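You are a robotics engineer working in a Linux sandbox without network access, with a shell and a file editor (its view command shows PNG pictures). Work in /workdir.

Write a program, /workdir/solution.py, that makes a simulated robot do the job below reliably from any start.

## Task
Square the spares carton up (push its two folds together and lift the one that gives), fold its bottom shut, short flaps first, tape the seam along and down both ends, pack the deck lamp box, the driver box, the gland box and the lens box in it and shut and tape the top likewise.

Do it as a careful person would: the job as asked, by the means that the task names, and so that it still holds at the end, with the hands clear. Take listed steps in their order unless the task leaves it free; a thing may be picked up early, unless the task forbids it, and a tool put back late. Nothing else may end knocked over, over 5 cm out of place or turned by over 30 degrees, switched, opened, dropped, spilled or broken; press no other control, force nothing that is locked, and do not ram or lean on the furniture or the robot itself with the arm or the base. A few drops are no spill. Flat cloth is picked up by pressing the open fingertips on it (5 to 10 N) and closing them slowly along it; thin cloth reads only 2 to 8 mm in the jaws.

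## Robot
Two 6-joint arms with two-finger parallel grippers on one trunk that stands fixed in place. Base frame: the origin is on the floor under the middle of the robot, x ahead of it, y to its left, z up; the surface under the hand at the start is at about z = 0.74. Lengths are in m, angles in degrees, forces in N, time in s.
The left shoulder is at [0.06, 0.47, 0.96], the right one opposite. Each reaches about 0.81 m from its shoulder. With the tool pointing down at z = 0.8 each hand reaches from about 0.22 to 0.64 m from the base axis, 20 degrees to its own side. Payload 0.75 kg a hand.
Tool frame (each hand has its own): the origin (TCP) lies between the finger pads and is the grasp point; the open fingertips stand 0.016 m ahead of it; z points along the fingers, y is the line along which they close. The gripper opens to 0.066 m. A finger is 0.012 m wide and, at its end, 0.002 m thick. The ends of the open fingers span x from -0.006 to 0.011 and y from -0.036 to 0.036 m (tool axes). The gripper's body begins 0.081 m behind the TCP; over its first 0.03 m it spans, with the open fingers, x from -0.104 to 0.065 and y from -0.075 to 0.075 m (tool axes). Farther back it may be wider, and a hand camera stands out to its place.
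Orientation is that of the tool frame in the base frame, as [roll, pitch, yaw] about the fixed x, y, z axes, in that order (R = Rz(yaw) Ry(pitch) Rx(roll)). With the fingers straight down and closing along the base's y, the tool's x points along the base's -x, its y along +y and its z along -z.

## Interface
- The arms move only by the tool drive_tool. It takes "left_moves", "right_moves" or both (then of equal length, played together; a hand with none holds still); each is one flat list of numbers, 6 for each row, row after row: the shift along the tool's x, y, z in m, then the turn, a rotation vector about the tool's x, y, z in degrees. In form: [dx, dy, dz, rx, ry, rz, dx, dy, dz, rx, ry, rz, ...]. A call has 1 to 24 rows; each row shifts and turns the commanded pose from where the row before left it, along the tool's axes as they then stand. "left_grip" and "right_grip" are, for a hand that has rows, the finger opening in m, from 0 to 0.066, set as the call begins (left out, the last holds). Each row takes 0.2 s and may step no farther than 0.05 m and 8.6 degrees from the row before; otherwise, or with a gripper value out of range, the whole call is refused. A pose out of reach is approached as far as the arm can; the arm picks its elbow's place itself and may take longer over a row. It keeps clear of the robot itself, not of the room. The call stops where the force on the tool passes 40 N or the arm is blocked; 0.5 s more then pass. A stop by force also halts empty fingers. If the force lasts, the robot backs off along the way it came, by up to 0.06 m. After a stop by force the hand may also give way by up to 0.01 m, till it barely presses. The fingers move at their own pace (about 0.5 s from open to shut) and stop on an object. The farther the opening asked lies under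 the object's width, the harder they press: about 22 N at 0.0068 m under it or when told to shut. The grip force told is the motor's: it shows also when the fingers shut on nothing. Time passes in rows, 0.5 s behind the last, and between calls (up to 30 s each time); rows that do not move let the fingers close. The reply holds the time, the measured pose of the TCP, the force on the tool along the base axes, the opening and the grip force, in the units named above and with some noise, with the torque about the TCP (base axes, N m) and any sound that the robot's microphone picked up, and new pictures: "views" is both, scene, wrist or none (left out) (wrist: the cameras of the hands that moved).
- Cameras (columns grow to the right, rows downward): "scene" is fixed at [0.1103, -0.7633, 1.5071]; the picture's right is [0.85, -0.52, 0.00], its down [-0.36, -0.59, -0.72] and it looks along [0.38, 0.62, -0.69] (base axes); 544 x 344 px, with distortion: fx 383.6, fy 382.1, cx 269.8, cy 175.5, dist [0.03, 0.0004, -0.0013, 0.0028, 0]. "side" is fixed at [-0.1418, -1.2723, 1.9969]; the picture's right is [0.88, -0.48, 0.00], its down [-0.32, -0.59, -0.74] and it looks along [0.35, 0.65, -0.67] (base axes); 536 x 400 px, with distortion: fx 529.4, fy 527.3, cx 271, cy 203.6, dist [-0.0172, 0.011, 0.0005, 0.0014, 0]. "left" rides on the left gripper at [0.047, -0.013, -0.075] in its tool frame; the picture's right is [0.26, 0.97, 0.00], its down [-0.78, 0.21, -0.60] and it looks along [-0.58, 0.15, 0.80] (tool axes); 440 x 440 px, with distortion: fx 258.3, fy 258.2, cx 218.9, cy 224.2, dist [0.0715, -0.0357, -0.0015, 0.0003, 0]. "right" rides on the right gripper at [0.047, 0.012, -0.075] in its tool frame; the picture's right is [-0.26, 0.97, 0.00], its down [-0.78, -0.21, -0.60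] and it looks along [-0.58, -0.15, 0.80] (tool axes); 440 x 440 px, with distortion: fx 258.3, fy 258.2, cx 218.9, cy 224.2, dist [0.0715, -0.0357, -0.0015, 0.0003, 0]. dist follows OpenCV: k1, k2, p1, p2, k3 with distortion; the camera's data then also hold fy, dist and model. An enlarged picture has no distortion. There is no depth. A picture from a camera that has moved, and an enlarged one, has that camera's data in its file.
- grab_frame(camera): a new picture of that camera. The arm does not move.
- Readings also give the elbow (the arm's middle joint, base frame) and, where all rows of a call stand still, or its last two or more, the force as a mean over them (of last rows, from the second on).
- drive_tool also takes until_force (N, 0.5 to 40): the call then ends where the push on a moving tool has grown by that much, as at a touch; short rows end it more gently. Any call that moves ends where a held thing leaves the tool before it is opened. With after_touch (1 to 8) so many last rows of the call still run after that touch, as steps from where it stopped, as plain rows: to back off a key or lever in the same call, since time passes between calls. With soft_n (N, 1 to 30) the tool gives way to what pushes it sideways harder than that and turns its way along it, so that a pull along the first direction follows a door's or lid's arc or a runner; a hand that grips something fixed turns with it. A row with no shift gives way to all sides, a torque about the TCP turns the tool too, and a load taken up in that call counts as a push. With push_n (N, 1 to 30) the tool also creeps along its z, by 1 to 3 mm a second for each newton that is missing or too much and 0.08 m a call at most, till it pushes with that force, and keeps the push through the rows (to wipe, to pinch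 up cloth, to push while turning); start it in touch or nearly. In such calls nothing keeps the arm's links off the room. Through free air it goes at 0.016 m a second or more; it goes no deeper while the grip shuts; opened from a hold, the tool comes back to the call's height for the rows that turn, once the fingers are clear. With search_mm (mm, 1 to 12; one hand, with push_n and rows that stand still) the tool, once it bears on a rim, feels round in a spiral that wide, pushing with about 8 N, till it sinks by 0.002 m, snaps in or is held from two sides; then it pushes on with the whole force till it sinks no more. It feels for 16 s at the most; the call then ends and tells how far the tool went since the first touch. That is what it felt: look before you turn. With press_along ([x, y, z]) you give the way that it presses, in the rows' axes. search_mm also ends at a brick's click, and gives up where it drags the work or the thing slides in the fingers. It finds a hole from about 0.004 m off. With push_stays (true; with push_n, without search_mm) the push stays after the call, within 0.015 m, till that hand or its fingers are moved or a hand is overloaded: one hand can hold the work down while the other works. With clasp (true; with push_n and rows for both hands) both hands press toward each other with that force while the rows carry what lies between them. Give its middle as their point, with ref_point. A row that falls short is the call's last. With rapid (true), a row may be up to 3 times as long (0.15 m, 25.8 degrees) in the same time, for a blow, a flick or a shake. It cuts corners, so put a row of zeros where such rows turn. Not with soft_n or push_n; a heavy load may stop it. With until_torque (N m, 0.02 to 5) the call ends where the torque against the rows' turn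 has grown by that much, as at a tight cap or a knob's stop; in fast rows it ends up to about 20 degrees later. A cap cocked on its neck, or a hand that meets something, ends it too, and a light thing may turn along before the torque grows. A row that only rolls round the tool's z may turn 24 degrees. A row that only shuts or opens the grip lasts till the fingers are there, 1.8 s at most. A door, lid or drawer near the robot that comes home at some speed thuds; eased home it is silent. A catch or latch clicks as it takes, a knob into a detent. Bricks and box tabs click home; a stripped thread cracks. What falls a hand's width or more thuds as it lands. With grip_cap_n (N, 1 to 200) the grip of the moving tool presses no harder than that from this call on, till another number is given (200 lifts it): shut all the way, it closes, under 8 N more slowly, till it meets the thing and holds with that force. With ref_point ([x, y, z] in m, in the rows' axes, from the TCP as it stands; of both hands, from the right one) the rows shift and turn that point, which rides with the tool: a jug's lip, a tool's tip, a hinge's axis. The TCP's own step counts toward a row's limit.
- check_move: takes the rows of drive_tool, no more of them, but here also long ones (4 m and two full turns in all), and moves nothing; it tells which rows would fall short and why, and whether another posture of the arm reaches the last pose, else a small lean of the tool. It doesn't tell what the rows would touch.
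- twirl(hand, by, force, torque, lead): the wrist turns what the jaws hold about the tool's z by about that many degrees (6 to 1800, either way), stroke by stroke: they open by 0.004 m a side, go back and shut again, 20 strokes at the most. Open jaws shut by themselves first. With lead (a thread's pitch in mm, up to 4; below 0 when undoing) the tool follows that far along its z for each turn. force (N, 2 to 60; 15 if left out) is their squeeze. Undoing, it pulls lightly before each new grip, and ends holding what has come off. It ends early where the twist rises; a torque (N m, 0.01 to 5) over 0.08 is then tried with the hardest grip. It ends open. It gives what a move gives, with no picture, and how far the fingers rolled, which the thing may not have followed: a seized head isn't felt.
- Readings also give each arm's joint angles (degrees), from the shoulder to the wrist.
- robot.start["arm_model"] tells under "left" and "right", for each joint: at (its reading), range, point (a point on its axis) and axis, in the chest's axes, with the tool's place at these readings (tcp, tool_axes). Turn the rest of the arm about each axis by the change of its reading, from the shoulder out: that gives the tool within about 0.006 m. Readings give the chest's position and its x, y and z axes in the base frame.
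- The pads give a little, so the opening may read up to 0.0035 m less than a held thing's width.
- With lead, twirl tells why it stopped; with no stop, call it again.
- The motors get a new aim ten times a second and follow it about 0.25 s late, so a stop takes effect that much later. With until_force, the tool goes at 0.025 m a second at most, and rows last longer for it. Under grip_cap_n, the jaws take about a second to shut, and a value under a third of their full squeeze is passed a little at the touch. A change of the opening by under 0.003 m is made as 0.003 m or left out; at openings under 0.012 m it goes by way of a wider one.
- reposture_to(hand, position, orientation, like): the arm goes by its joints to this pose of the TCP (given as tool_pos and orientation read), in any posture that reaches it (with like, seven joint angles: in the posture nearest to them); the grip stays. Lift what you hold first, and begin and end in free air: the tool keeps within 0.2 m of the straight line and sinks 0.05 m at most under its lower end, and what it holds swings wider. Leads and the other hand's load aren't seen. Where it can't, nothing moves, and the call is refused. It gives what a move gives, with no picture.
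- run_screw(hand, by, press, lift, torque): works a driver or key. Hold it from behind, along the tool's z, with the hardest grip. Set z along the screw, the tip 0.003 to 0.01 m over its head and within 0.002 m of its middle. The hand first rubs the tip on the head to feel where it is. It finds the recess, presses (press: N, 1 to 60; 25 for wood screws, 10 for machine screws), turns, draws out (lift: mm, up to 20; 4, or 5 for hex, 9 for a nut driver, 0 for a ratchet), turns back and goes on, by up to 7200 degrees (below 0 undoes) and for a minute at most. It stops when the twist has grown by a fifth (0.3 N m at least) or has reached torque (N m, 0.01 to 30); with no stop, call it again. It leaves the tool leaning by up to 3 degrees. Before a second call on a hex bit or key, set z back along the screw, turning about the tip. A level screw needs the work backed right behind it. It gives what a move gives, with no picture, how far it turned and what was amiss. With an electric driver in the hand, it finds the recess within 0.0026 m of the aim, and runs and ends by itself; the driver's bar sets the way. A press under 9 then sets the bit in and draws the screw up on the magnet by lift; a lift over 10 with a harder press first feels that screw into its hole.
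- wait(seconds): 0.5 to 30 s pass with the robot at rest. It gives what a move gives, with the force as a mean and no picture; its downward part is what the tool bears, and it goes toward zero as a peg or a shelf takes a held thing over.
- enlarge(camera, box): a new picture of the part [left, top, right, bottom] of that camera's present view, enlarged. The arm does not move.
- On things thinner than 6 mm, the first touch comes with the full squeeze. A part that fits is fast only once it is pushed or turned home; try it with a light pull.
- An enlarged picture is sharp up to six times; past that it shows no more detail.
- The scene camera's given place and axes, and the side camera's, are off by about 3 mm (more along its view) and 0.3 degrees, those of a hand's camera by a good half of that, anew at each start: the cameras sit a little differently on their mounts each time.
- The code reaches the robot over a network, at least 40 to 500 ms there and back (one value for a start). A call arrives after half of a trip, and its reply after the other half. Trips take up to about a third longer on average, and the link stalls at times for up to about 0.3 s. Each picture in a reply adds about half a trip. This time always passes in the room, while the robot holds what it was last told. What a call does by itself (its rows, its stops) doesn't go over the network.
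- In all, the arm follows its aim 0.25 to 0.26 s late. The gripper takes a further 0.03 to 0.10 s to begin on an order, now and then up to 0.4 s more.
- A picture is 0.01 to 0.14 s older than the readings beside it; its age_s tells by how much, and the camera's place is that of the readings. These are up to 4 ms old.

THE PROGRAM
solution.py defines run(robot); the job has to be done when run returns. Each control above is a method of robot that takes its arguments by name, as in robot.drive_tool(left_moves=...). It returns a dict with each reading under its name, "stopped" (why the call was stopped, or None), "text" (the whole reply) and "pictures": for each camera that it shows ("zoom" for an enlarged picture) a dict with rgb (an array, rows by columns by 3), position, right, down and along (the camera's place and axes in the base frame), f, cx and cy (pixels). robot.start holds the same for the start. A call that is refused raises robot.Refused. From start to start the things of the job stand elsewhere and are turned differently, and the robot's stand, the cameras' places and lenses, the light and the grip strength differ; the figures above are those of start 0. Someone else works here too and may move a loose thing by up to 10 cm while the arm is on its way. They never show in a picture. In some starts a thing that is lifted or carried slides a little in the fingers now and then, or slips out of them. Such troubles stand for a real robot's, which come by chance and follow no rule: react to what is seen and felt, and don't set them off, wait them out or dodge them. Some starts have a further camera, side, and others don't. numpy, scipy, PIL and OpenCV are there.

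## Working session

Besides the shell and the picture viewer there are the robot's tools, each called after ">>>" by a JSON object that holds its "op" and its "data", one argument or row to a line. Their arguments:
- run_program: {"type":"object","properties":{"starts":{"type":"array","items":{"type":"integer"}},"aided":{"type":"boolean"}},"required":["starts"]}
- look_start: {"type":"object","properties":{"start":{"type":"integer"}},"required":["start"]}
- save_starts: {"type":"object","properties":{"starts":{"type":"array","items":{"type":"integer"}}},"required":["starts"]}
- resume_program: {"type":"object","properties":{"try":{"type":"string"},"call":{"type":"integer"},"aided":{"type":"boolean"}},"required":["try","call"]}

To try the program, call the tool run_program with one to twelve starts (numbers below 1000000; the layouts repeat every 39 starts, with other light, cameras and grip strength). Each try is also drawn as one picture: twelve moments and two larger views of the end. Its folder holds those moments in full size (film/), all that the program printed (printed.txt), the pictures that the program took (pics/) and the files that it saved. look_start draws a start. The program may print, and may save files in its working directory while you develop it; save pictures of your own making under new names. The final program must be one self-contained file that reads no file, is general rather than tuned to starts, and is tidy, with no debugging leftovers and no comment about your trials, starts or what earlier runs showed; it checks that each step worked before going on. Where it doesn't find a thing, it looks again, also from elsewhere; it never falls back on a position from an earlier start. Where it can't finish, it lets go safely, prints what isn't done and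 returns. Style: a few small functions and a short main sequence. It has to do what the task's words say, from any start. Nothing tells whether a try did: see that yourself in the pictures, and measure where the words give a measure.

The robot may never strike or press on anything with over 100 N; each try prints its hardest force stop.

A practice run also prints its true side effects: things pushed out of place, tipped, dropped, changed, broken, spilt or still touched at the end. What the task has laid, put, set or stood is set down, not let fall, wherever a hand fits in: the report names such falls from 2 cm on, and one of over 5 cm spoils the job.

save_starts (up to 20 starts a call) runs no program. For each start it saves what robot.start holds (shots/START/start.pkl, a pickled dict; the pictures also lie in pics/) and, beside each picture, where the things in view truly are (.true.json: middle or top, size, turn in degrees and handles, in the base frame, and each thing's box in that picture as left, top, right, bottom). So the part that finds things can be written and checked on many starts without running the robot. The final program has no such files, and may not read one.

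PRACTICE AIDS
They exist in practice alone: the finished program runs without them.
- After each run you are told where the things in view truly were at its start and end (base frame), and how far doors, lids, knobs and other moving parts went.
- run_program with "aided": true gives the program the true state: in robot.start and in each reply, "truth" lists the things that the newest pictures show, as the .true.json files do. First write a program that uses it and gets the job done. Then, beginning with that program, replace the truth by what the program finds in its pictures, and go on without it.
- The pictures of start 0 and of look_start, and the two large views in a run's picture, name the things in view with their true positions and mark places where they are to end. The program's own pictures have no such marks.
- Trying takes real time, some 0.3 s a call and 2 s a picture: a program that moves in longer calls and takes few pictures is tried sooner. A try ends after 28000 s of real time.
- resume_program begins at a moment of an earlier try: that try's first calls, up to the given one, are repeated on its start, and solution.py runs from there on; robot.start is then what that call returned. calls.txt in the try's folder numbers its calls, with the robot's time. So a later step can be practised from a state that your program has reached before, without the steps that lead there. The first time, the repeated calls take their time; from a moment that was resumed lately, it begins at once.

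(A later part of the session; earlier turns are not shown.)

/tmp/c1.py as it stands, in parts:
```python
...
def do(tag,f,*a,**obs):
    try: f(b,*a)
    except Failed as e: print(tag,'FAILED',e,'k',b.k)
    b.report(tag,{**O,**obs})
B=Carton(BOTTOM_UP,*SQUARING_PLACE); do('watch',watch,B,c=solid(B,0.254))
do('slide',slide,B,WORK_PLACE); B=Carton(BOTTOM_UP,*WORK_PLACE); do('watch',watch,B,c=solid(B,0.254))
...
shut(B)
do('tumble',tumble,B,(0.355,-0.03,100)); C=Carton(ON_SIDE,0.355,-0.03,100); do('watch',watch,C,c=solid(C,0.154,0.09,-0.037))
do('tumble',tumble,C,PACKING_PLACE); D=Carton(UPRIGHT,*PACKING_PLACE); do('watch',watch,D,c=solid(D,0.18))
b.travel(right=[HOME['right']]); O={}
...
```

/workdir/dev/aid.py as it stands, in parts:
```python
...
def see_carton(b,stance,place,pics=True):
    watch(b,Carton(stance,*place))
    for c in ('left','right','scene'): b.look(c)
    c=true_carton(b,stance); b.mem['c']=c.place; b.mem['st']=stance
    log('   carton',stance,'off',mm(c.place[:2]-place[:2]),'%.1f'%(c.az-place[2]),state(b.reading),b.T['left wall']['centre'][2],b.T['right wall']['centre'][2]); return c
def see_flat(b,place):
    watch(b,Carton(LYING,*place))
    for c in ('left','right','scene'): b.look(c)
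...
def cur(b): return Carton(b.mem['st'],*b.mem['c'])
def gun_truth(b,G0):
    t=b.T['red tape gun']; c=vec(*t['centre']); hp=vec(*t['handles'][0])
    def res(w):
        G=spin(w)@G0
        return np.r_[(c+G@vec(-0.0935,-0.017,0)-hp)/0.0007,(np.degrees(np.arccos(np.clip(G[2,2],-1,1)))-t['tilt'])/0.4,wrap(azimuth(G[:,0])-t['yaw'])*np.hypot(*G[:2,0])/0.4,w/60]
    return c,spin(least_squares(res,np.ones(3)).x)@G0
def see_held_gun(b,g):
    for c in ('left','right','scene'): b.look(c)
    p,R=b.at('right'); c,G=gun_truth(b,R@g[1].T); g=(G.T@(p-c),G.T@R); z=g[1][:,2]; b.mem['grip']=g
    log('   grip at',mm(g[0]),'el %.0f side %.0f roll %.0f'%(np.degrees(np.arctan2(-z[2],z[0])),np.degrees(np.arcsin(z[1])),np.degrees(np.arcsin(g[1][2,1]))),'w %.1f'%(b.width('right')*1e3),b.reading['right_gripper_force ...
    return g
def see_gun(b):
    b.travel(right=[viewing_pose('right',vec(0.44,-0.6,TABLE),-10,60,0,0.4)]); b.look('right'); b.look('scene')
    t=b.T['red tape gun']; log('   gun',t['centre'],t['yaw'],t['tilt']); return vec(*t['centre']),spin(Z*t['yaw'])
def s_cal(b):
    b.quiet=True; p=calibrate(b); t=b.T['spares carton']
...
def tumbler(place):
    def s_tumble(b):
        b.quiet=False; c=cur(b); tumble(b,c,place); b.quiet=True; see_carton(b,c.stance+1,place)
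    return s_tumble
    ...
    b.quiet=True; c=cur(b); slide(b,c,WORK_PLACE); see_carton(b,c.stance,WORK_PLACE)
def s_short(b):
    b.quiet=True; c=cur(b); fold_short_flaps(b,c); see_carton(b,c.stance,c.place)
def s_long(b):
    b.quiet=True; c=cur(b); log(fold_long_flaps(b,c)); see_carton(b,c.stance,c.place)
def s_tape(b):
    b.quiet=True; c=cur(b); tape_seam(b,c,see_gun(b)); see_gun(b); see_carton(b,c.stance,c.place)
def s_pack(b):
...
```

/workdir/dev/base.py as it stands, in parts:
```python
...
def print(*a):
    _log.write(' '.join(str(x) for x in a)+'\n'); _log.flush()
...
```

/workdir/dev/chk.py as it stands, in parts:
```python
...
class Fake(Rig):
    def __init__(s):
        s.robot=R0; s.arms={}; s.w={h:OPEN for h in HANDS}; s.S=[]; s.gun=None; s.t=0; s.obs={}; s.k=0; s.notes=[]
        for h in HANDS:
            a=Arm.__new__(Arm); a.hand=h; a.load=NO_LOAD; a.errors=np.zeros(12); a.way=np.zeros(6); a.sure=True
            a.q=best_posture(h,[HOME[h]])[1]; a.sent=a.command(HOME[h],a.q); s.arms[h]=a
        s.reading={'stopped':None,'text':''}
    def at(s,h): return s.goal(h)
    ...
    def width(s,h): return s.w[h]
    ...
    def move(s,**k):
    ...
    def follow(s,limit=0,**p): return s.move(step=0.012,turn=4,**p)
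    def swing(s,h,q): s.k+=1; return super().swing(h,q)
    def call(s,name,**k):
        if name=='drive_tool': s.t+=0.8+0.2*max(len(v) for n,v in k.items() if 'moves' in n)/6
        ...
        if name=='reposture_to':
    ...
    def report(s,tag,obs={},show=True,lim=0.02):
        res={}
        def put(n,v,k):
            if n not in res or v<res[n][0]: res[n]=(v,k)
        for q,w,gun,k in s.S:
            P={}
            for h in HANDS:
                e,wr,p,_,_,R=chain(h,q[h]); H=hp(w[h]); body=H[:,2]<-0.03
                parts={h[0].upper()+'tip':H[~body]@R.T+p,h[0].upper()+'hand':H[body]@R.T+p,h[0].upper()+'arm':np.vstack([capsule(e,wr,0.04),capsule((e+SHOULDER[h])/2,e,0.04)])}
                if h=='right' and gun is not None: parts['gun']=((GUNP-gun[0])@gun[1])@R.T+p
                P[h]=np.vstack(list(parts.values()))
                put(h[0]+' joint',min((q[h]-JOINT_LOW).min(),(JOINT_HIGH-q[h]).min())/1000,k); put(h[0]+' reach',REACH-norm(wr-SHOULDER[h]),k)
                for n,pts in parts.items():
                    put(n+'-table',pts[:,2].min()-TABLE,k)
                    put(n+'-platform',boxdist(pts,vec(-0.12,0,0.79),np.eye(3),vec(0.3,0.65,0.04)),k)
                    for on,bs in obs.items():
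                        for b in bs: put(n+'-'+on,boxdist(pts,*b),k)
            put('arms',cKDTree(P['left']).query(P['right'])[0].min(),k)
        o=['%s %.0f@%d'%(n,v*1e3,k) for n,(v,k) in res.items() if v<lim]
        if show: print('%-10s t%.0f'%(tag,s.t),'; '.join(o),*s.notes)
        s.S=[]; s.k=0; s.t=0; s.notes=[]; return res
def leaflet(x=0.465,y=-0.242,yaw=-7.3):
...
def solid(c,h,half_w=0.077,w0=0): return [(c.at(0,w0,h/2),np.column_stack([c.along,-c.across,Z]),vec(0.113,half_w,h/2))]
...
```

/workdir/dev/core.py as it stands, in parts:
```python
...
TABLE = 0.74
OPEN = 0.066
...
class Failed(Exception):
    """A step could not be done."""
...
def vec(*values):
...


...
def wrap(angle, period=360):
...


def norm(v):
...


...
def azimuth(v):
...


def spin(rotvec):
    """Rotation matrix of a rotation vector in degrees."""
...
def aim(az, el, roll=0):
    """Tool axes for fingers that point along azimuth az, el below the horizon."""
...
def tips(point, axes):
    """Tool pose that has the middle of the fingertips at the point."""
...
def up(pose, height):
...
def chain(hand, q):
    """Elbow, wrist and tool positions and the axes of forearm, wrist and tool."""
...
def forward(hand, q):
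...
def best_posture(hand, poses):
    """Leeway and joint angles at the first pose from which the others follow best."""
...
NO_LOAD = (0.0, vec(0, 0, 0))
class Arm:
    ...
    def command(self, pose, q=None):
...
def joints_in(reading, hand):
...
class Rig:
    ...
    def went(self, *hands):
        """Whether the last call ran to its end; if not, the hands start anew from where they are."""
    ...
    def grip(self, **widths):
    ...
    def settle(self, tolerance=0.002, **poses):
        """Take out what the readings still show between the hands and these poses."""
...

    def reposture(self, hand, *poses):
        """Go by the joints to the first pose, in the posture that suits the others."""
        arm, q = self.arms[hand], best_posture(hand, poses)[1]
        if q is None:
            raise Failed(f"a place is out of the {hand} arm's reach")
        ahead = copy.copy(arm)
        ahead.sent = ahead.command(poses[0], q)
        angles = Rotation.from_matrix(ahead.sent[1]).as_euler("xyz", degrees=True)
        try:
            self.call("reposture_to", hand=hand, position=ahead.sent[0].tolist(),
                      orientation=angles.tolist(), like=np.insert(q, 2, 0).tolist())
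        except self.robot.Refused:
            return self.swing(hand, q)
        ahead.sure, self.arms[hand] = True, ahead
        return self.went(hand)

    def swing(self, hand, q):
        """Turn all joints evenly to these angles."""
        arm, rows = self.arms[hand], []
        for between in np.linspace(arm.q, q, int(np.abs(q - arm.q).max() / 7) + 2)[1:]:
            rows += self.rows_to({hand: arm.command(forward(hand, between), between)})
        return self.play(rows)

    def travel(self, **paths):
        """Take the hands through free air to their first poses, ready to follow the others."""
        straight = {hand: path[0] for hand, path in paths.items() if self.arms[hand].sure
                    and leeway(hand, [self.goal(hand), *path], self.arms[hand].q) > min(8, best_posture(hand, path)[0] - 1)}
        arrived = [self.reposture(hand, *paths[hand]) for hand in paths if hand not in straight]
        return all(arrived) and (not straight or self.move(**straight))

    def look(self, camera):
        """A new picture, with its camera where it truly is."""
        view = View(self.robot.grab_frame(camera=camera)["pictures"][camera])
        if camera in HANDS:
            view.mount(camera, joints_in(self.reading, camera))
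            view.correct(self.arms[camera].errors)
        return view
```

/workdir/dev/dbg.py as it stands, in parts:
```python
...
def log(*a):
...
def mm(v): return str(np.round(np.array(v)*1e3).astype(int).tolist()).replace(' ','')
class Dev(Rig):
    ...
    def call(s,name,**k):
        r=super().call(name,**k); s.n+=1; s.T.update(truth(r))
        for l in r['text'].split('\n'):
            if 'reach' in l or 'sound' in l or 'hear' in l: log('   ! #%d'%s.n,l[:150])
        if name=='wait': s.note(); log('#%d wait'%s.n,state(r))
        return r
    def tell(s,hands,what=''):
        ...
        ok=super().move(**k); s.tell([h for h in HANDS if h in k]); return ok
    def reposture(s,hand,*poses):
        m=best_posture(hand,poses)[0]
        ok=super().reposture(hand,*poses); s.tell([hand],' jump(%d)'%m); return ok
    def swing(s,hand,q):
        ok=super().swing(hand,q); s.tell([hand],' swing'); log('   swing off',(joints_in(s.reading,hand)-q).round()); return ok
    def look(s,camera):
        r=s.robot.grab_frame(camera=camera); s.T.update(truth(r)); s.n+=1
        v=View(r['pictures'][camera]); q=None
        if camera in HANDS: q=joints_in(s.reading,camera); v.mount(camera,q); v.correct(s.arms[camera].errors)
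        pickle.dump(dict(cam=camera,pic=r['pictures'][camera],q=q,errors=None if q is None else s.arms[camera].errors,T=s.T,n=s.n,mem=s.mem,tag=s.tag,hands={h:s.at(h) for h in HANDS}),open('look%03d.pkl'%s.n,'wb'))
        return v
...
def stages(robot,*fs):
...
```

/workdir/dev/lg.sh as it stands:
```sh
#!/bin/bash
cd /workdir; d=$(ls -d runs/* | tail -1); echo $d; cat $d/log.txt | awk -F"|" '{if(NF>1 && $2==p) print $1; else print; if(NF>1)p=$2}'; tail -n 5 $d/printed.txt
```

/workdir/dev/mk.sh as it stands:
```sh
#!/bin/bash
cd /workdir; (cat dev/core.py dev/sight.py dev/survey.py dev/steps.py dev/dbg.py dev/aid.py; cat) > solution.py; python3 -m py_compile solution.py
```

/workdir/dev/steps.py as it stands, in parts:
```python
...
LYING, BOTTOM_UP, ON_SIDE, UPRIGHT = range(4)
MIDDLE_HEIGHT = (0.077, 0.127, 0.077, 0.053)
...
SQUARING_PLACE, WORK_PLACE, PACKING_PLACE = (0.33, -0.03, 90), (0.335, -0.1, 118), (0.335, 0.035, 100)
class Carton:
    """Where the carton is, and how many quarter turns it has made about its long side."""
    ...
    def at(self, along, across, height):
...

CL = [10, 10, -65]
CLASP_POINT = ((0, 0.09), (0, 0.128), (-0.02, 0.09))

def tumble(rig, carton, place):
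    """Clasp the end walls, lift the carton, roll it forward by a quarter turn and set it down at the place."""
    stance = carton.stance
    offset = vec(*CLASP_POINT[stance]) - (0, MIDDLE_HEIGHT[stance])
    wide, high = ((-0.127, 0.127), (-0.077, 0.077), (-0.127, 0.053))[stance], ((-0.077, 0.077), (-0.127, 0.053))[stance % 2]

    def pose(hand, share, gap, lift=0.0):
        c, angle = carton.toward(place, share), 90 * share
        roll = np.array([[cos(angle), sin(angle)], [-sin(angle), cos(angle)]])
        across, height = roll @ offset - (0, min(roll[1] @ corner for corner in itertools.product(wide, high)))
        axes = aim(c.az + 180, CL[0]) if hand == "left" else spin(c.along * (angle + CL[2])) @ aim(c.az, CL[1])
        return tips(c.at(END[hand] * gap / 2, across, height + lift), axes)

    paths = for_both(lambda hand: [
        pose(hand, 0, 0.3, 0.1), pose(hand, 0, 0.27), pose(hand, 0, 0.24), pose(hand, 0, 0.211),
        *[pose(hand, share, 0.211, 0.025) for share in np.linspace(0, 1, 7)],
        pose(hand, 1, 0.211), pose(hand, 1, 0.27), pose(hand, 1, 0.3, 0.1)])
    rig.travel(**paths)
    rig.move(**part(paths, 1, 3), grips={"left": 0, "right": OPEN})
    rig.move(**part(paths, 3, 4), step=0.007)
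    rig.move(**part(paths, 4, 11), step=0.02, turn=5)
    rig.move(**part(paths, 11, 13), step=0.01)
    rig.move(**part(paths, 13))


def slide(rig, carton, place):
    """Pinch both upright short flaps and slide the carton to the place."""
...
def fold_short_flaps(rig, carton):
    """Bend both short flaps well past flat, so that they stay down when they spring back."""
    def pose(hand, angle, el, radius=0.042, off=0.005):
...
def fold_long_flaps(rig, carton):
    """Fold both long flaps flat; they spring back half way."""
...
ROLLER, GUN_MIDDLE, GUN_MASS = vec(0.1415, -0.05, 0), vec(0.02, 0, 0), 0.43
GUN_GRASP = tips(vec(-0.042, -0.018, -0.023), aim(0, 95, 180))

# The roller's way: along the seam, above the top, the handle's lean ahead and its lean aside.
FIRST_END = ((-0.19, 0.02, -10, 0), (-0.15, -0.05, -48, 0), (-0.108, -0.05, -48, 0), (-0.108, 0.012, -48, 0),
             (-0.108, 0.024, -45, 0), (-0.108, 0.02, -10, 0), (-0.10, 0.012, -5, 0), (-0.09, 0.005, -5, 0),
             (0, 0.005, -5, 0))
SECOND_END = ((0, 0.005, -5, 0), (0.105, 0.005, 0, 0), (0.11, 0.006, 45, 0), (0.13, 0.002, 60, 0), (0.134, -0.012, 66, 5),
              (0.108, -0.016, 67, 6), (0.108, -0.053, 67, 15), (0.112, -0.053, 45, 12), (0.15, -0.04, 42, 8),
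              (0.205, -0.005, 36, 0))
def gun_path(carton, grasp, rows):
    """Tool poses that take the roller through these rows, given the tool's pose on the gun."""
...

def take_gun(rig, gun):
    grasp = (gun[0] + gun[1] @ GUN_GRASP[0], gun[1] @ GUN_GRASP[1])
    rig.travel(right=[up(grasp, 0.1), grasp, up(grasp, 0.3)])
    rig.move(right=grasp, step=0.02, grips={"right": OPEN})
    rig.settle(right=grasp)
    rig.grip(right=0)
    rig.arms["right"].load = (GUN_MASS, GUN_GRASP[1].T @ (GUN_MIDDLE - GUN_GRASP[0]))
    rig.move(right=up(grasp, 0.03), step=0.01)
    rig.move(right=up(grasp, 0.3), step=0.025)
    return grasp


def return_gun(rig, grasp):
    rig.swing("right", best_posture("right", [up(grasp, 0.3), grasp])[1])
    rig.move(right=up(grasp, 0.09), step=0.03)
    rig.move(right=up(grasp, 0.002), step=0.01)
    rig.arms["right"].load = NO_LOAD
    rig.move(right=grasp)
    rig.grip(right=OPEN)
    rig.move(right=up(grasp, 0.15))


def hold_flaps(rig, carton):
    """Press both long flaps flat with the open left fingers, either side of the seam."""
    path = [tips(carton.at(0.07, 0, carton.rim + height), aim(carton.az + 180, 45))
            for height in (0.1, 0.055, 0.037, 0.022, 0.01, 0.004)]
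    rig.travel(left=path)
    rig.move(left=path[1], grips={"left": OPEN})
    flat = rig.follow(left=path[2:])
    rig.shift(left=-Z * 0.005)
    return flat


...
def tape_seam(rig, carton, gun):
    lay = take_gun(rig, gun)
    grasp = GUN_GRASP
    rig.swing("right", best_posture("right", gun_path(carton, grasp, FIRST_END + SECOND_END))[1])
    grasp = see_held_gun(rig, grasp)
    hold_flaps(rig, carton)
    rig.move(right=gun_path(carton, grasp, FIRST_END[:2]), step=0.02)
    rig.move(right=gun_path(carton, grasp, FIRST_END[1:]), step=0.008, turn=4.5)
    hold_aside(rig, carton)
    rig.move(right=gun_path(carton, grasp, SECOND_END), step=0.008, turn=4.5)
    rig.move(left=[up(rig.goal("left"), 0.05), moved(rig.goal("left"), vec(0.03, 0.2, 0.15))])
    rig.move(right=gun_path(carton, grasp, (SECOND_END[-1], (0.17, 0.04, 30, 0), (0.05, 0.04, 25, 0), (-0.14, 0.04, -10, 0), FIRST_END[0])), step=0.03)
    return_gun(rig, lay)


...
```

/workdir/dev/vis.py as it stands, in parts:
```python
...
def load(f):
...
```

```bash
cd /workdir; python3 - <<'E'
import re
s=open('dev/steps.py').read()
s=s.replace("CL = [10, 10, -65]\n","")
s=s.replace("aim(c.az + 180, CL[0]) if hand == \"left\" else spin(c.along * (angle + CL[2])) @ aim(c.az, CL[1])","aim(c.az + 180, 12) if hand == \"left\" else spin(c.along * (angle - 55)) @ aim(c.az, 12)")
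s=s.replace("pose(hand, 0, 0.3, 0.1), pose(hand, 0, 0.27)","pose(hand, 0, 0.4, 0.12), pose(hand, 0, 0.29)")
s=s.replace("pose(hand, 1, 0.27), pose(hand, 1, 0.3, 0.1)])","pose(hand, 1, 0.29), pose(hand, 1, 0.4, 0.12)])")
old=s[s.index("def take_gun"):s.index("def hold_flaps")]
new='''def take_gun(rig, gun):
    """Lift the gun by its handle; it droops in the jaws, and pointing them upward sinks it back."""
    grasp = (gun[0] + gun[1] @ GUN_GRASP[0], gun[1] @ GUN_GRASP[1])
    rig.travel(right=[up(grasp, 0.1), grasp, up(grasp, 0.3)])
    rig.move(right=grasp, step=0.02, grips={"right": OPEN})
    rig.settle(right=grasp)
    rig.grip(right=0)
    rig.arms["right"].load = (GUN_MASS, GUN_GRASP[1].T @ (GUN_MIDDLE - GUN_GRASP[0]))
    rig.move(right=up(grasp, 0.15), step=0.015)
    rig.move(right=up(grasp, 0.3), step=0.025)
    see_held_gun(rig, GUN_GRASP)
    rig.swing("right", JAWS_UP)
    rig.call("wait", seconds=1)
    see_held_gun(rig, GUN_GRASP)
    return grasp


def return_gun(rig, grasp):
    rig.swing("right", best_posture("right", [up(grasp, 0.3), grasp])[1])
    rig.move(right=up(grasp, 0.16), step=0.03)
    rig.move(right=up(grasp, 0.004), step=0.01)
    rig.arms["right"].load = NO_LOAD
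    rig.move(right=grasp)
    rig.grip(right=OPEN)
    rig.move(right=up(grasp, 0.15))


'''
s=s.replace(old,new)
s=s.replace("GUN_GRASP = tips(vec(-0.042, -0.018, -0.023), aim(0, 95, 180))\n","GUN_GRASP = tips(vec(-0.042, -0.018, -0.023), aim(0, 95, 180))\nJAWS_UP = vec(0, -25, 125, 0, -85, 45)\n")
open('dev/steps.py','w').write(s)
a=open('dev/aid.py').read()
old=a[a.index("def gun_truth"):a.index("def see_gun(")]
new='''def gun_truth(b,G0):
    t=b.T['red tape gun']; c=vec(*t['centre']); hp=vec(*t['handles'][0])
    mk=lambda w: G0@spin(Y*w[1])@spin(vec(w[0],0,w[2]))
    def res(w):
        G=mk(w)
        return np.r_[(c+G@vec(-0.0935,-0.017,0)-hp)/0.0007,(np.degrees(np.arccos(np.clip(G[2,2],-1,1)))-t['tilt'])/0.4,wrap(azimuth(G[:,0])-t['yaw'])*np.hypot(*G[:2,0])/0.4,w/(1.5,60,3)]
    return c,mk(least_squares(res,np.ones(3)).x)
def see_held_gun(b,g):
    b.T.pop('red tape gun',None)
    for c in ('left','right','scene'): b.look(c)
    if 'red tape gun' not in b.T: log('   gun unseen'); return g
    p,R=b.at('right'); c,G=gun_truth(b,R@g[1].T); g=(G.T@(p-c),G.T@R); z=g[1][:,2]; b.mem['grip']=g
    log('   grip at',mm(g[0]),'el %.0f side %.0f roll %.0f'%(np.degrees(np.arctan2(-z[2],z[0])),np.degrees(np.arcsin(z[1])),np.degrees(np.arcsin(g[1][2,1]))),'w %.1f'%(b.width('right')*1e3),b.reading['right_gripper_force'])
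    return g
'''
a=a.replace(old,new)
a=a[:a.index("ALL=")]+'''def slider(place):
    def s_slide(b):
        b.quiet=True; c=cur(b); slide(b,c,place); see_carton(b,c.stance,place)
    return s_slide
ALL=[s_cal,s_park,s_drag,s_square,tumbler((0.335,-0.05,90)),s_slide,s_short,s_long,s_tape,tumbler((0.355,-0.06,95)),tumbler((0.335,-0.04,95)),slider(PACKING_PLACE),s_pack,s_slide,s_short,s_long,s_tape]
'''
open('dev/aid.py','w').write(a)
E
cat > /tmp/c4.py <<'E'
exec(open('/workdir/dev/chk.py').read())
p,R=forward('right',JAWS_UP); print(p,R[:,2],chain('right',JAWS_UP)[:2])
E
python3 /tmp/c4.py
dev/mk.sh <<'E'
def s_g(b):
    b.quiet=False; lay=take_gun(b,see_gun(b)); c=Carton(1,*WORK_PLACE)
    b.swing("right", best_posture("right", gun_path(c, GUN_GRASP, FIRST_END + SECOND_END))[1]); see_held_gun(b,GUN_GRASP)
    return_gun(b,lay); see_gun(b)
def run(robot): stages(robot,s_g)
E
```

```text
[ 0.334 -0.47   1.398] [0.259 0.    0.966] (array([-0.013, -0.47 ,  1.257]), array([ 0.283, -0.47 ,  1.205]))
```

>>> {"op": "resume_program", "data": {
  "try": "057_start24",
  "call": 33,
  "aided": true
}}

```text
start 24: the program ran to its end; ended at 104 s after 32 calls; force stops 0; side effects: none; picture: runs/062_start24/film.png
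truly, at the start (base frame, m): spares carton middle [0.458, -0.149, 0.742], turned -87.0 degrees; deck lamp box middle [0.38, 0.061, 0.761], turned -162.0 degrees; spares carton inside top [0.413, -0.152, 0.818], turned -87.0 degrees; driver box middle [0.463, 0.025, 0.755], turned -79.0 degrees; gland box middle [0.562, 0.067, 0.756], turned -96.0 degrees; lens box middle [0.618, 0.202, 0.753], turned 140.0 degrees; spares carton back bottom flap middle [0.377, -0.304, 0.751], turned to 0.0 degrees (shut 90.0, open 0.0); spares carton front bottom flap middle [0.369, -0.154, 0.742], turned to 0.0 degrees (shut 90.0, open 0.0); spares carton left bottom flap middle [0.371, -0.119, 0.748], turned to 0.0 degrees (shut 90.0, open 0.0); spares carton right bottom flap middle [0.383, -0.339, 0.744], turned to -0.0 degrees (shut 90.0, open 0.0); spares carton back wall middle [0.466, -0.299, 0.751], turned to 178.0 degrees (shut 90.0, open 0.0); spares carton left wall middle [0.456, -0.114, 0.748], turned to 2.0 degrees (shut 90.0, open 0.0); spares carton right wall middle [0.468, -0.334, 0.744], turned to 2.0 degrees (shut 90.0, open 0.0); spares carton back top flap middle [0.554, -0.294, 0.751], turned to 0.0 degrees (shut 90.0, open 0.0); spares carton front top flap middle [0.546, -0.144, 0.742], turned to 0.0 degrees (shut 90.0, open 0.0); spares carton left top flap middle [0.54, -0.109, 0.748], turned to 0.0 degrees (shut 90.0, open 0.0)
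truly, at the end (base frame, m): deck lamp box middle [0.38, 0.061, 0.761], turned -162.0 degrees; spares carton inside top [0.413, -0.152, 0.818], turned -87.0 degrees; driver box middle [0.463, 0.025, 0.755], turned -79.0 degrees; gland box middle [0.562, 0.067, 0.756], turned -96.0 degrees; lens box middle [0.618, 0.202, 0.753], turned 140.0 degrees; red tape gun middle [0.505, -0.605, 0.769], turned 30.0 degrees; spares carton right bottom flap middle [0.383, -0.339, 0.744], turned to -0.0 degrees (shut 90.0, open 0.0); spares carton back bottom flap middle [0.377, -0.304, 0.751], turned to 0.0 degrees (shut 90.0, open 0.0); spares carton right wall middle [0.468, -0.334, 0.744], turned to 2.0 degrees (shut 90.0, open 0.0); spares carton back wall middle [0.466, -0.299, 0.751], turned to 178.0 degrees (shut 90.0, open 0.0)
truly, parts that move: spares carton back bottom flap turns from 90 (shut) to 0 (open) degrees: 0 at the start, 0 to 0 on the way, 0 at the end; spares carton front bottom flap turns from 90 (shut) to 0 (open) degrees: 0 at the start, 0 to 0 on the way, 0 at the end; spares carton left bottom flap turns from 90 (shut) to 0 (open) degrees: 0 at the start, 0 to 0 on the way, 0 at the end; spares carton right bottom flap turns from 90 (shut) to 0 (open) degrees: -0 at the start, -0 to -0 on the way, -0 at the end; spares carton back wall turns from 90 (shut) to 0 (open) degrees: 178 at the start, 178 to 178 on the way, 178 at the end; spares carton left wall turns from 90 (shut) to 0 (open) degrees: 2 at the start, 2 to 2 on the way, 2 at the end; spares carton right wall turns from 90 (shut) to 0 (open) degrees: 2 at the start, 2 to 2 on the way, 2 at the end; spares carton back top flap turns from 90 (shut) to 0 (open) degrees: 0 at the start, 0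 to 0 on the way, 0 at the end
```

```bash
cd /workdir; dev/lg.sh
```

```text
runs/062_start24
resumed 0.0016 ../057_start24/hist.pkl call 33
== s_g after call 33 t 56.1
#34 jump(33) R[269,-567,1001] e[0,1,0] F[-4,2,-3]  |  c[0.458,-0.149,0.742] y-87 t0
   gun [0.504, -0.61, 0.769] 33.0 0
#37 R[479,-647,862] e[-1,0,0] F[-6,2,0]  
#38 R[481,-647,764] e[1,0,2] F[2,-1,2]  
#39 R[480,-647,761] e[2,0,1] F[2,-1,2]  
#40 R[480,-647,760] e[1,0,0] F[2,-1,11] w22  
#41 R[479,-646,911] e[-1,2,-1] F[0,0,-8] w22  
#42 R[478,-645,1060] e[-1,2,-2] F[-7,3,-7] w22  
   grip at [-49,-19,-13] el 43 side -0 roll 1 w 21.6 23.7
#47 swing R[337,-469,1397] e[3,1,-1] F[5,0,-2] w22  | 
   swing off [ 2. -0.  0. -2.  0.  1.]
#48 wait 
   grip at [-40,-16,-10] el 101 side 0 roll -0 w 22.0 23.2
#52 swing R[461,-320,1113] e[1,0,1] F[0,0,-2] w22  
   swing off [ 1. -0. -0. -3.  1.  1.]
   grip at [-45,-16,-10] el 101 side -0 roll 0 w 22.0 22.7
   ! #56 right hand out of reach, approached as far as the arm can: row 7 (row 7: the arm can't take that pose from this posture; short by 0.021 m and 7.0 degr
#56 swing R[562,-428,1073] e[0,0,0] F[-6,-1,-6] w22  
   swing off [  27.  -26.   58.    0. -102.  -83.]
   ! leeway right -41.86928644858739
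   ! #57 right hand out of reach, approached as far as the arm can: row 1 (row 1: the arm can't take that pose from this posture; short by 0.019 m and 8.0 degr
#57 R[563,-428,1072] e[0,0,0] F[-5,-2,-6] w22  
   ! leeway right -61.06033162261025
#59 R[482,-649,764] e[2,-2,-2] F[-6,3,-1] w22  
   ! leeway right 0.04580614504266123
#60 R[481,-649,761] e[1,-2,-1] F[-7,4,8] w22  
   ! leeway right 0.07859291671559276
#61 R[482,-652,760] e[2,-5,-2] F[-5,1,5]  
   ! leeway right -0.7958901901394597
#62 R[480,-652,909] e[0,-5,-3] F[-1,0,-2]  
#63 jump(33) R[270,-569,1001] e[0,-1,0] F[5,-2,1]  
   gun [0.505, -0.605, 0.769] 30.0 0
```

```bash
cd /workdir; python3 - <<'E'
import pickle,numpy as np
np.set_printoptions(precision=1,suppress=True,linewidth=170)
for e in pickle.load(open('runs/062_start24/hist.pkl','rb')): print(e['n'],e['t'],e['q']['right'],e['arms']['right']['q'])
print(e['arms']['right']['errors'])
E
grep -n "^5[56]\|^ *5[56]" runs/062_start24/calls.txt | cut -c1-600
```

```text
33 56.1 [ 22.6 -18.3 121.1  -0.6  67.3   2.4] [ 21.7 -18.  120.8   2.   67.    0.7]
34 57.9 [-26.7 -12.2 116.6   1.   92.9 -18.8] [-28.1 -11.6 115.9   3.6  92.6 -20.9]
37 62.5 [-20.   28.2  88.4  -7.   66.6 129.3] [-21.1  28.8  87.5  -4.4  66.6 127.7]
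38 64.1 [-19.9  38.8  91.2  -8.   53.1 131.3] [-21.1  39.3  90.8  -5.1  52.9 129.1]
39 64.9 [-19.9  39.   91.5  -8.1  52.5 131.3] [-21.1  39.5  91.1  -5.1  52.5 129.1]
40 66.4 [-19.9  39.1  91.6  -8.   52.4 131.1] [-21.1  39.5  91.1  -5.1  52.5 129.1]
41 69.2 [-19.9  24.7  84.3  -6.6  74.5 128.6] [-21.1  25.1  83.5  -4.2  74.4 127.1]
42 71.0 [-19.9  21.3  60.8  -6.6 101.2 126.8] [-21.1  22.4  58.8  -4.1 101.7 125.1]
47 78.3 [  1.7 -25.1 125.2  -2.2 -84.6  46. ] [  0. -25. 125.   0. -85.  45.]
48 79.9 [  1.7 -25.2 125.5  -2.2 -84.8  46. ] [  0. -25. 125.   0. -85.  45.]
52 83.6 [ 16.  -14.6 138.8 -21.5 -40.2  27. ] [ 14.8 -14.3 138.8 -18.8 -41.1  25.5]
56 86.1 [  5.9  -3.7 116.4  -3.8  -0.4  42.5] [  5.   -3.4 116.1  -1.2  -0.7  40.8]
57 86.9 [  5.9  -3.6 116.2  -3.3  -0.2  42. ] [  5.   -3.3 115.9  -0.7  -0.5  40.3]
59 96.8 [-20.3  38.9  91.   -7.3  53.  130.1] [-21.1  38.9  90.8 175.  -53.4 -51. ]
60 97.6 [-20.4  39.2  90.9  -7.2  52.9 130.1] [-21.1  39.3  90.8 174.9 -52.9 -50.9]
61 99.2 [-20.6  39.5  90.6  -7.5  52.8 130.8] [-21.1  39.3  90.8 174.9 -52.9 -50.9]
62 100.8 [-20.6  25.1  83.8  -6.8  74.3 128.9] [-21.1  25.1  83.5 175.8 -74.4 -52.9]
63 103.5 [-27.  -11.9 116.2   0.9  93.  -18.5] [-28.1 -11.6 115.9   3.6  92.6 -20.9]
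65 103.5 [-27.  -11.9 116.2   0.9  93.  -18.5] [-28.1 -11.6 115.9   3.6  92.6 -20.9]
[-0.9  0.3 -0.3  2.6 -0.3 -1.7  0.  -0.   0.   0.   0.  -0. ]
55:55 83.9 s grab_frame
56:56 86.1 s drive_tool
```

```bash
cd /workdir; python3 - <<'E'
s=open('dev/core.py').read()
old=s[s.index("    def reposture(self"):s.index("    def travel(self")]
new='''    def swing(self, hand, q):
        """Go by the joints to these angles; in halves where the way is too curved."""
        ahead = copy.copy(self.arms[hand])
        ahead.sent = ahead.command(forward(hand, q), q)
        angles = Rotation.from_matrix(ahead.sent[1]).as_euler("xyz", degrees=True)
        try:
            self.call("reposture_to", hand=hand, position=ahead.sent[0].tolist(),
                      orientation=angles.tolist(), like=np.insert(q, 2, 0).tolist())
        except self.robot.Refused:
            if np.abs(q - self.arms[hand].q).max() < 20:
                raise Failed(f"the {hand} arm can't get to a place") from None
            return self.swing(hand, (q + self.arms[hand].q) / 2) and self.swing(hand, q)
        ahead.sure, self.arms[hand] = True, ahead
        return self.went(hand)

    def reposture(self, hand, *poses):
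        """Go by the joints to the first pose, in the posture that suits the others."""
        q = best_posture(hand, poses)[1]
        if q is None:
            raise Failed(f"a place is out of the {hand} arm's reach")
        return self.swing(hand, q)

'''
s=s.replace(old,new); open('dev/core.py','w').write(s)
s=open('dev/steps.py').read()
s=s.replace('rig.swing("right", best_posture("right", [up(grasp, 0.3), grasp])[1])','rig.reposture("right", up(grasp, 0.3), grasp)')
s=s.replace('rig.swing("right", best_posture("right", gun_path(carton, grasp, FIRST_END + SECOND_END))[1])','rig.reposture("right", *gun_path(carton, grasp, FIRST_END + SECOND_END))')
s=s.replace('''    see_held_gun(rig, GUN_GRASP)
    rig.swing("right", JAWS_UP)
    rig.call("wait", seconds=1)
    see_held_gun(rig, GUN_GRASP)
''','''    rig.swing("right", JAWS_UP)
    rig.call("wait", seconds=1)
''')
open('dev/steps.py','w').write(s)
s=open('dev/dbg.py').read()
old=s[s.index("    def reposture(s"):s.index("    def look(s")]
new='''    def swing(s,hand,q):
        ok=super().swing(hand,q); s.tell([hand],' jump')
        d=joints_in(s.reading,hand)+s.arms[hand].errors[:6]-q
        if np.abs(d).max()>5: log('   ! swing off',d.round())
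        return ok
'''
s=s.replace(old,new)
s=s.replace("        r=super().call(name,**k); s.n+=1;","        try: r=super().call(name,**k)\n        except s.robot.Refused as e: log('   ! refused',str(e)[:160]); raise\n        s.n+=1;")
open('dev/dbg.py','w').write(s)
s=open('dev/chk.py').read()
s=s.replace("    def swing(s,h,q): s.k+=1; return super().swing(h,q)\n","")
open('dev/chk.py','w').write(s)
E
dev/mk.sh <<'E'
def s_g(b):
    b.quiet=False; lay=take_gun(b,see_gun(b)); c=Carton(1,*WORK_PLACE)
    b.reposture("right", *gun_path(c, GUN_GRASP, FIRST_END + SECOND_END)); see_held_gun(b,GUN_GRASP)
    return_gun(b,lay); see_gun(b)
def run(robot): stages(robot,s_g)
E
```

```text
(no output)
```

>>> {"op": "resume_program", "data": {
  "try": "057_start35",
  "call": 31,
  "aided": true
}}

```text
start 35: the program ran to its end; ended at 103 s after 31 calls; force stops 0; side effects: none; picture: runs/063_start35/film.png
truly, at the start (base frame, m): spares carton middle [0.337, -0.16, 0.742], turned -86.0 degrees; deck lamp box middle [0.467, 0.055, 0.761], turned 64.0 degrees; spares carton inside top [0.293, -0.164, 0.818], turned -86.0 degrees; driver box middle [0.456, 0.149, 0.755], turned 85.0 degrees; gland box middle [0.316, 0.097, 0.756], turned 155.0 degrees; lens box middle [0.571, 0.034, 0.753], turned 79.0 degrees; spares carton left wall middle [0.335, -0.125, 0.748], turned to 2.0 degrees (shut 90.0, open 0.0); spares carton left top flap middle [0.419, -0.119, 0.748], turned to 0.0 degrees (shut 90.0, open 0.0); spares carton left bottom flap middle [0.25, -0.132, 0.748], turned to 0.0 degrees (shut 90.0, open 0.0); spares carton front bottom flap middle [0.249, -0.167, 0.742], turned to 0.0 degrees (shut 90.0, open 0.0); spares carton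 front top flap middle [0.426, -0.154, 0.742], turned to 0.0 degrees (shut 90.0, open 0.0); spares carton back wall middle [0.349, -0.31, 0.751], turned to 178.0 degrees (shut 90.0, open 0.0); spares carton back bottom flap middle [0.26, -0.317, 0.751], turned to 0.0 degrees (shut 90.0, open 0.0); spares carton back top flap middle [0.437, -0.303, 0.751], turned to 0.0 degrees (shut 90.0, open 0.0); spares carton right wall middle [0.352, -0.345, 0.744], turned to 2.0 degrees (shut 90.0, open 0.0); spares carton right bottom flap middle [0.267, -0.352, 0.744], turned to -0.0 degrees (shut 90.0, open 0.0)
truly, at the end (base frame, m): spares carton middle [0.337, -0.16, 0.742], turned -86.0 degrees; deck lamp box middle [0.467, 0.055, 0.761], turned 64.0 degrees; spares carton inside top [0.293, -0.164, 0.818], turned -86.0 degrees; driver box middle [0.456, 0.149, 0.755], turned 85.0 degrees; gland box middle [0.316, 0.097, 0.756], turned 155.0 degrees; lens box middle [0.571, 0.034, 0.753], turned 79.0 degrees; spares carton right bottom flap middle [0.267, -0.352, 0.744], turned to -0.0 degrees (shut 90.0, open 0.0); spares carton back bottom flap middle [0.26, -0.317, 0.751], turned to 0.0 degrees (shut 90.0, open 0.0); red tape gun middle [0.513, -0.62, 0.769], turned 11.0 degrees; spares carton back wall middle [0.349, -0.31, 0.751], turned to 178.0 degrees (shut 90.0, open 0.0); spares carton back top flap middle [0.437, -0.303, 0.751], turned to 0.0 degrees (shut 90.0, open 0.0)
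truly, parts that move: spares carton left wall turns from 90 (shut) to 0 (open) degrees: 2 at the start, 2 to 2 on the way, 2 at the end; spares carton left top flap turns from 90 (shut) to 0 (open) degrees: 0 at the start, 0 to 0 on the way, 0 at the end; spares carton left bottom flap turns from 90 (shut) to 0 (open) degrees: 0 at the start, 0 to 0 on the way, 0 at the end; spares carton front bottom flap turns from 90 (shut) to 0 (open) degrees: 0 at the start, 0 to 0 on the way, 0 at the end; spares carton front top flap turns from 90 (shut) to 0 (open) degrees: 0 at the start, 0 to 0 on the way, 0 at the end; spares carton back wall turns from 90 (shut) to 0 (open) degrees: 178 at the start, 178 to 178 on the way, 178 at the end; spares carton back bottom flap turns from 90 (shut) to 0 (open) degrees: 0 at the start, 0 to 0 on the way, 0 at the end; spares carton back top flap turns from 90 (shut) to 0 (open) degrees: 0 at the start, 0 to 0 on the way, 0 at the end
```

```bash
cd /workdir; dev/lg.sh; tail -n 22 $(ls -d runs/* | tail -1)/calls.txt | grep -v grab
```

```text
runs/063_start35
resumed 0.0010 ../057_start35/hist.pkl call 31
== s_g after call 31 t 54.4
#32 jump R[270,-566,1002] e[0,1,1] F[-3,2,-2]  |  c[0.337,-0.16,0.742] y-86 t0
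   gun [0.512, -0.616, 0.769] 12.0 0
#35 R[477,-642,862] e[1,0,0] F[-5,2,0]  
#36 R[477,-641,763] e[1,1,1] F[1,0,1]  
#37 R[476,-641,760] e[0,1,-2] F[1,-2,4] w22  
#38 R[476,-642,911] e[0,0,-1] F[0,-1,-7] w22  
#39 R[478,-641,1058] e[2,1,-4] F[-8,4,-7] w22  
   ! refused it found no way there; nothing moved
#40 jump R[600,-571,1221] e[1,1,-4] F[6,-2,-2] w22  
   ! refused it found no way there; nothing moved
#41 jump R[517,-510,1342] e[2,1,-4] F[6,-1,-1] w22  
#42 jump R[336,-469,1397] e[2,1,-1] F[6,-1,-2] w21  
#42 jump R[336,-469,1397] e[2,1,-1] F[6,-1,-2] w21  
#42 jump R[336,-469,1397] e[2,1,-1] F[6,-1,-2] w21  
#43 wait 
#44 jump R[460,-321,1112] e[0,0,0] F[1,-2,-3] w22  
   grip at [-51,-16,-7] el 109 side -0 roll 0 w 21.8 32.9
   ! refused it found no way there; nothing moved
   ! refused it found no way there; nothing moved
#48 jump R[553,-414,1079] e[0,2,-1] F[-4,-2,-4] w22  
   ! swing off [-0.  1. -1. -8.  0.  8.]
#49 jump R[576,-516,1052] e[1,2,0] F[-6,1,-6] w22  
#49 jump R[576,-516,1052] e[1,2,0] F[-6,1,-6] w22  
#50 jump R[478,-643,1057] e[2,-1,-5] F[-2,2,-5] w22  
#50 jump R[478,-643,1057] e[2,-1,-5] F[-2,2,-5] w22  
#51 R[474,-644,922] e[-2,-2,0] F[0,0,-2] w22  
#52 R[475,-645,769] e[-1,-3,3] F[0,1,1] w22  
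#53 R[475,-645,764] e[-1,-3,2] F[1,0,2] w22  
#54 R[474,-645,762] e[-2,-3,0] F[0,0,1]  
#55 R[474,-644,914] e[-2,-2,2] F[0,0,-3]  
#56 R[270,-568,1001] e[1,-1,0] F[4,-3,0]  
   gun [0.513, -0.62, 0.769] 11.0 0
37 65.5 s drive_tool
38 68.4 s drive_tool
39 70.4 s drive_tool
40 73.4 s reposture_to
41 75.5 s reposture_to
42 77.4 s reposture_to
43 79.1 s wait
44 80.9 s reposture_to
48 83.8 s reposture_to
49 85.4 s reposture_to
50 87.8 s reposture_to
51 89.5 s drive_tool
52 93.5 s drive_tool
53 94.4 s drive_tool
54 95.9 s drive_tool
55 97.6 s drive_tool
56 102.7 s drive_tool
```

```bash
cd /workdir; python3 - <<'E'
s=open('dev/chk.py').read()
s=s[:s.index("def see_held_gun")]+'''HELD=[(vec(-0.048,-0.018,-0.008),aim(0,105,180))]
def see_held_gun(rig,g):
    rig.gun=HELD[0]; return rig.gun
'''
open('dev/chk.py','w').write(s)
s=open('/tmp/c1.py').read()
s=s.replace("B=Carton(BOTTOM_UP,*SQUARING_PLACE); do('watch'","A=Carton(LYING,*SQUARING_PLACE); do('watch',watch,A); do('tumble',tumble,A,(0.335,-0.05,90))\nB=Carton(BOTTOM_UP,0.335,-0.05,90); do('watch'")
s=s.replace("0.355,-0.03,100","0.355,-0.06,95").replace("do('tumble',tumble,C,PACKING_PLACE); D=","do('tumble',tumble,C,(0.335,-0.04,95)); D=Carton(UPRIGHT,0.335,-0.04,95); do('watch',watch,D,c=solid(D,0.18)); do('slide',slide,D,PACKING_PLACE); D=")
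open('/tmp/c1.py','w').write(s)
E
python3 /tmp/c1.py | sed 's/jump [lr] k[0-9]* \[[^]]*\]/j/g'
```

```text
watch      t2 
tumble     t18 l joint 9@3; Lhand-boxes 9@3; r joint 19@7 j
watch      t6 r joint 19@1 j
slide      t11 
watch      t3 
short      t17 Lhand-c 3@3; Rhand-c 3@3
watch      t3 
long       t15 Ltip-c 5@3; Rtip-c 6@3
watch      t4 
tape       t89 Ltip-c -20@15; Lhand-c 12@15; Rtip-table 5@23; arms 14@16; gun-table -1@21; gun-leaf 14@12; gun-c -21@16 j j j j
watch      t6  j
tumble     t20 Lhand-platform 8@3; r joint 4@2; Rhand-leaf 9@3 j j
watch      t6 r joint 16@1; Rtip-leaf 17@2 j j
tumble     t18 Lhand-boxes 11@6; r joint 18@7 j j
watch      t6 r joint 18@1 j j
slide      t11 
watch      t3 
pack       t20 Ltip-table 10@3; Lhand-wall 5@7; Lhand-flap -3@7; Larm-flap 19@7
pack       t19 Lhand-wall 10@6; Lhand-flap 5@8
pack       t19 Ltip-table 16@2; Lhand-wall 5@6; Lhand-flap -2@6
pack       t20 Ltip-table 14@2; Lhand-wall 3@6; Lhand-flap -3@6; Larm-flap 15@6
watch      t3 
slide      t12 
watch      t3 
short      t17 Lhand-c 3@3; Rhand-c 3@3
watch      t3 
long       t15 Ltip-c 5@3; Rtip-c 6@3
watch      t4 
tape       t89 l joint 18@15; Ltip-c -20@15; Lhand-c 12@15; r joint 6@13; Rtip-table 5@23; Rhand-platform -6@16; arms 14@16; gun-table -1@21; gun-c -21@16 j j j j
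watch      t6  j
```

```bash
cd /workdir; python3 - <<'E'
s=open('dev/steps.py').read()
s=s.replace("JAWS_UP = vec(0, -25, 125, 0, -85, 45)\n","")
s=s.replace('''    rig.swing("right", JAWS_UP)
    rig.call("wait", seconds=1)
    return grasp
''','''    raise_jaws(rig, 5)
    return grasp


def raise_jaws(rig, beyond):
    """Point the jaws upward, so far beyond where the gun's weight begins to turn it in them."""
    holds = np.degrees(np.arcsin(min(0.0265 * rig.reading["right_gripper_force"], 0.95)))
    rig.swing("right", vec(0, -25, 125, 0, -min(10 + holds + beyond, 95), 0))
    rig.call("wait", seconds=1)
''')
open('dev/steps.py','w').write(s)
s=open('dev/chk.py').read()
s=s.replace("s.reading={'stopped':None,'text':''}","s.reading={'stopped':None,'text':'','right_gripper_force':27}")
open('dev/chk.py','w').write(s)
E
cat > /tmp/c5.py <<'E'
exec(open('/workdir/dev/chk.py').read())
b=Fake()
for st in (1,3):
  for el in (82,90,97,104):
    B=Carton(st,*WORK_PLACE); HELD[0]=(vec(-0.047,-0.018,-0.009),aim(0,el,180)); b.gun=GUN_GRASP
    try: tape_seam(b,B,(vec(0.44,-0.6,0.769),spin(Z*15)))
    except Failed as e: print(e,b.k)
    b.notes=[]; b.report('%d el%d'%(st,el),dict(c=solid(B,B.rim+0.002)))
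E
python3 /tmp/c5.py
```

```text
1 el82     t89 Ltip-c -20@15; Lhand-c 12@15; r joint 18@16; Rtip-table 5@23; arms 14@16; gun-table -36@21; gun-c -21@16
1 el90     t87 Ltip-c -20@15; Lhand-c 12@15; Rtip-table 5@2; arms 14@16; gun-table -9@21; gun-c -21@16
1 el97     t87 Ltip-c -20@15; Lhand-c 12@15; Rtip-table 5@2; arms 14@16; gun-table 9@21; gun-c -21@16
1 el104    t87 Ltip-c -20@15; Lhand-c 12@15; Rtip-table 5@2; arms 14@16; gun-table 1@21; gun-c -21@16
3 el82     t88 l joint 18@15; Ltip-c -20@15; Lhand-c 12@15; r joint 12@16; Rtip-table 5@2; Rhand-platform 8@16; arms 14@16; gun-table -36@21; gun-c -21@16
3 el90     t87 l joint 18@15; Ltip-c -20@15; Lhand-c 12@15; r joint 16@16; Rtip-table 5@2; Rhand-platform 3@16; arms 14@16; gun-table -9@21; gun-c -21@16
3 el97     t87 l joint 18@15; Ltip-c -20@15; Lhand-c 12@15; r joint 14@13; Rtip-table 5@2; Rhand-platform -1@16; arms 14@16; gun-table 9@21; gun-c -21@16
3 el104    t88 l joint 18@15; Ltip-c -20@15; Lhand-c 12@15; r joint 7@13; Rtip-table 5@2; Rhand-platform -6@16; arms 14@16; gun-table 1@21; gun-c -21@16
```

```bash
cd /workdir; cat > /tmp/c5.py <<'E'
exec(open('/workdir/dev/chk.py').read())
for place in ((0.335,-0.1,118),(0.35,-0.1,118),(0.36,-0.1,118),(0.35,-0.09,116),(0.35,-0.1,122)):
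  for st in (1,3):
    b=Fake(); el=95
    B=Carton(st,*place); HELD[0]=(vec(-0.047,-0.018,-0.009),aim(0,el,180)); b.gun=GUN_GRASP
    try: fold_short_flaps(b,B); fold_long_flaps(b,B); tape_seam(b,B,(vec(0.44,-0.6,0.769),spin(Z*15)))
    except Failed as e: print(e,b.k)
    b.notes=[]; r=b.report('',dict(leaf=leaflet()),show=False)
    print(place,st,['%s %.0f@%d'%(k,r[k][0]*1e3,r[k][1]) for k in ('l reach','r reach','l joint','r joint','Rhand-platform','Rarm-platform','Lhand-platform','gun-leaf','Lhand-leaf')])
E
python3 /tmp/c5.py
```

```text
(0.335, -0.1, 118) 1 ['l reach 33@27', 'r reach 58@26', 'l joint 24@25', 'r joint 26@26', 'Rhand-platform 74@26', 'Rarm-platform 137@23', 'Lhand-platform 109@21', 'gun-leaf 14@22', 'Lhand-leaf 122@25']
(0.335, -0.1, 118) 3 ['l reach 47@27', 'r reach 68@26', 'l joint 18@25', 'r joint 17@23', 'Rhand-platform 0@26', 'Rarm-platform 73@26', 'Lhand-platform 50@21', 'gun-leaf -19@23', 'Lhand-leaf 85@25']
(0.35, -0.1, 118) 1 ['l reach 22@27', 'r reach 59@26', 'l joint 21@25', 'r joint 26@26', 'Rhand-platform 74@26', 'Rarm-platform 144@26', 'Lhand-platform 116@21', 'gun-leaf 2@22', 'Lhand-leaf 109@25']
(0.35, -0.1, 118) 3 ['l reach 36@27', 'r reach 68@26', 'l joint 16@25', 'r joint 19@26', 'Rhand-platform 0@26', 'Rarm-platform 73@26', 'Lhand-platform 63@21', 'gun-leaf -20@23', 'Lhand-leaf 73@25']
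(0.36, -0.1, 118) 1 ['l reach 15@27', 'r reach 59@26', 'l joint 19@25', 'r joint 26@26', 'Rhand-platform 74@26', 'Rarm-platform 144@26', 'Lhand-platform 121@21', 'gun-leaf -7@22', 'Lhand-leaf 101@25']
(0.36, -0.1, 118) 3 ['l reach 29@27', 'r reach 68@26', 'l joint 14@25', 'r joint 19@26', 'Rhand-platform 2@26', 'Rarm-platform 73@26', 'Lhand-platform 73@21', 'gun-leaf -20@22', 'Lhand-leaf 66@25']
(0.35, -0.09, 116) 1 ['l reach 21@27', 'r reach 39@26', 'l joint 21@25', 'r joint 21@26', 'Rhand-platform 74@26', 'Rarm-platform 139@23', 'Lhand-platform 117@21', 'gun-leaf 10@22', 'Lhand-leaf 109@25']
(0.35, -0.09, 116) 3 ['l reach 35@27', 'r reach 48@26', 'l joint 15@25', 'r joint 14@26', 'Rhand-platform 0@26', 'Rarm-platform 71@26', 'Lhand-platform 66@21', 'gun-leaf -20@22', 'Lhand-leaf 73@25']
(0.35, -0.1, 122) 1 ['l reach 37@5', 'r reach 70@5', 'l joint 25@25', 'r joint 30@12', 'Rhand-platform 74@26', 'Rarm-platform 145@26', 'Lhand-platform 113@21', 'gun-leaf -12@22', 'Lhand-leaf 118@25']
(0.35, -0.1, 122) 3 ['l reach 51@27', 'r reach 88@26', 'l joint 19@25', 'r joint 22@26', 'Rhand-platform 0@26', 'Rarm-platform 74@26', 'Lhand-platform 58@21', 'gun-leaf -20@22', 'Lhand-leaf 82@25']
```

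```bash
cd /workdir; python3 - <<'E'
s=open('dev/steps.py').read()
s=s.replace("(0.108, -0.053, 67, 15), (0.112, -0.053, 45, 12)","(0.108, -0.052, 67, 17), (0.112, -0.052, 45, 12)")
open('dev/steps.py','w').write(s)
a=open('dev/aid.py').read()
a=a.replace("b.T['right wall']['centre'][2]); return c","b.T['right wall']['centre'][2])\n    assert abs(b.T['left wall']['centre'][2]-TABLE-MIDDLE_HEIGHT[stance])<0.012 and norm(c.place[:2]-place[:2])<0.05\n    return c")
a=a.replace("def s_short(b):\n    b.quiet=True; c=cur(b); fold_short_flaps(b,c); see_carton(b,c.stance,c.place)","def flaps(b,c,*ns): return [b.T[n+(' bottom' if c.stance==1 else ' top')+' flap']['now'] for n in ns]\ndef s_short(b):\n    b.quiet=True; c=cur(b); fold_short_flaps(b,c); see_carton(b,c.stance,c.place); assert min(flaps(b,c,'left','right'))>78")
a=a.replace("log(fold_long_flaps(b,c)); see_carton(b,c.stance,c.place)","log(fold_long_flaps(b,c)); see_carton(b,c.stance,c.place); assert min(flaps(b,c,'front','back'))>35")
a=a.replace("b.quiet=True; c=cur(b); tape_seam(b,c,see_gun(b)); see_gun(b); see_carton(b,c.stance,c.place)","b.quiet=False; c=cur(b); tape_seam(b,c,see_gun(b)); b.quiet=True; see_gun(b); see_carton(b,c.stance,c.place); assert min(flaps(b,c,'front','back'))>80")
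open('dev/aid.py','w').write(a)
E
echo "def run(robot): stages(robot,*ALL[4:])" | dev/mk.sh
```

```text
(no output)
```

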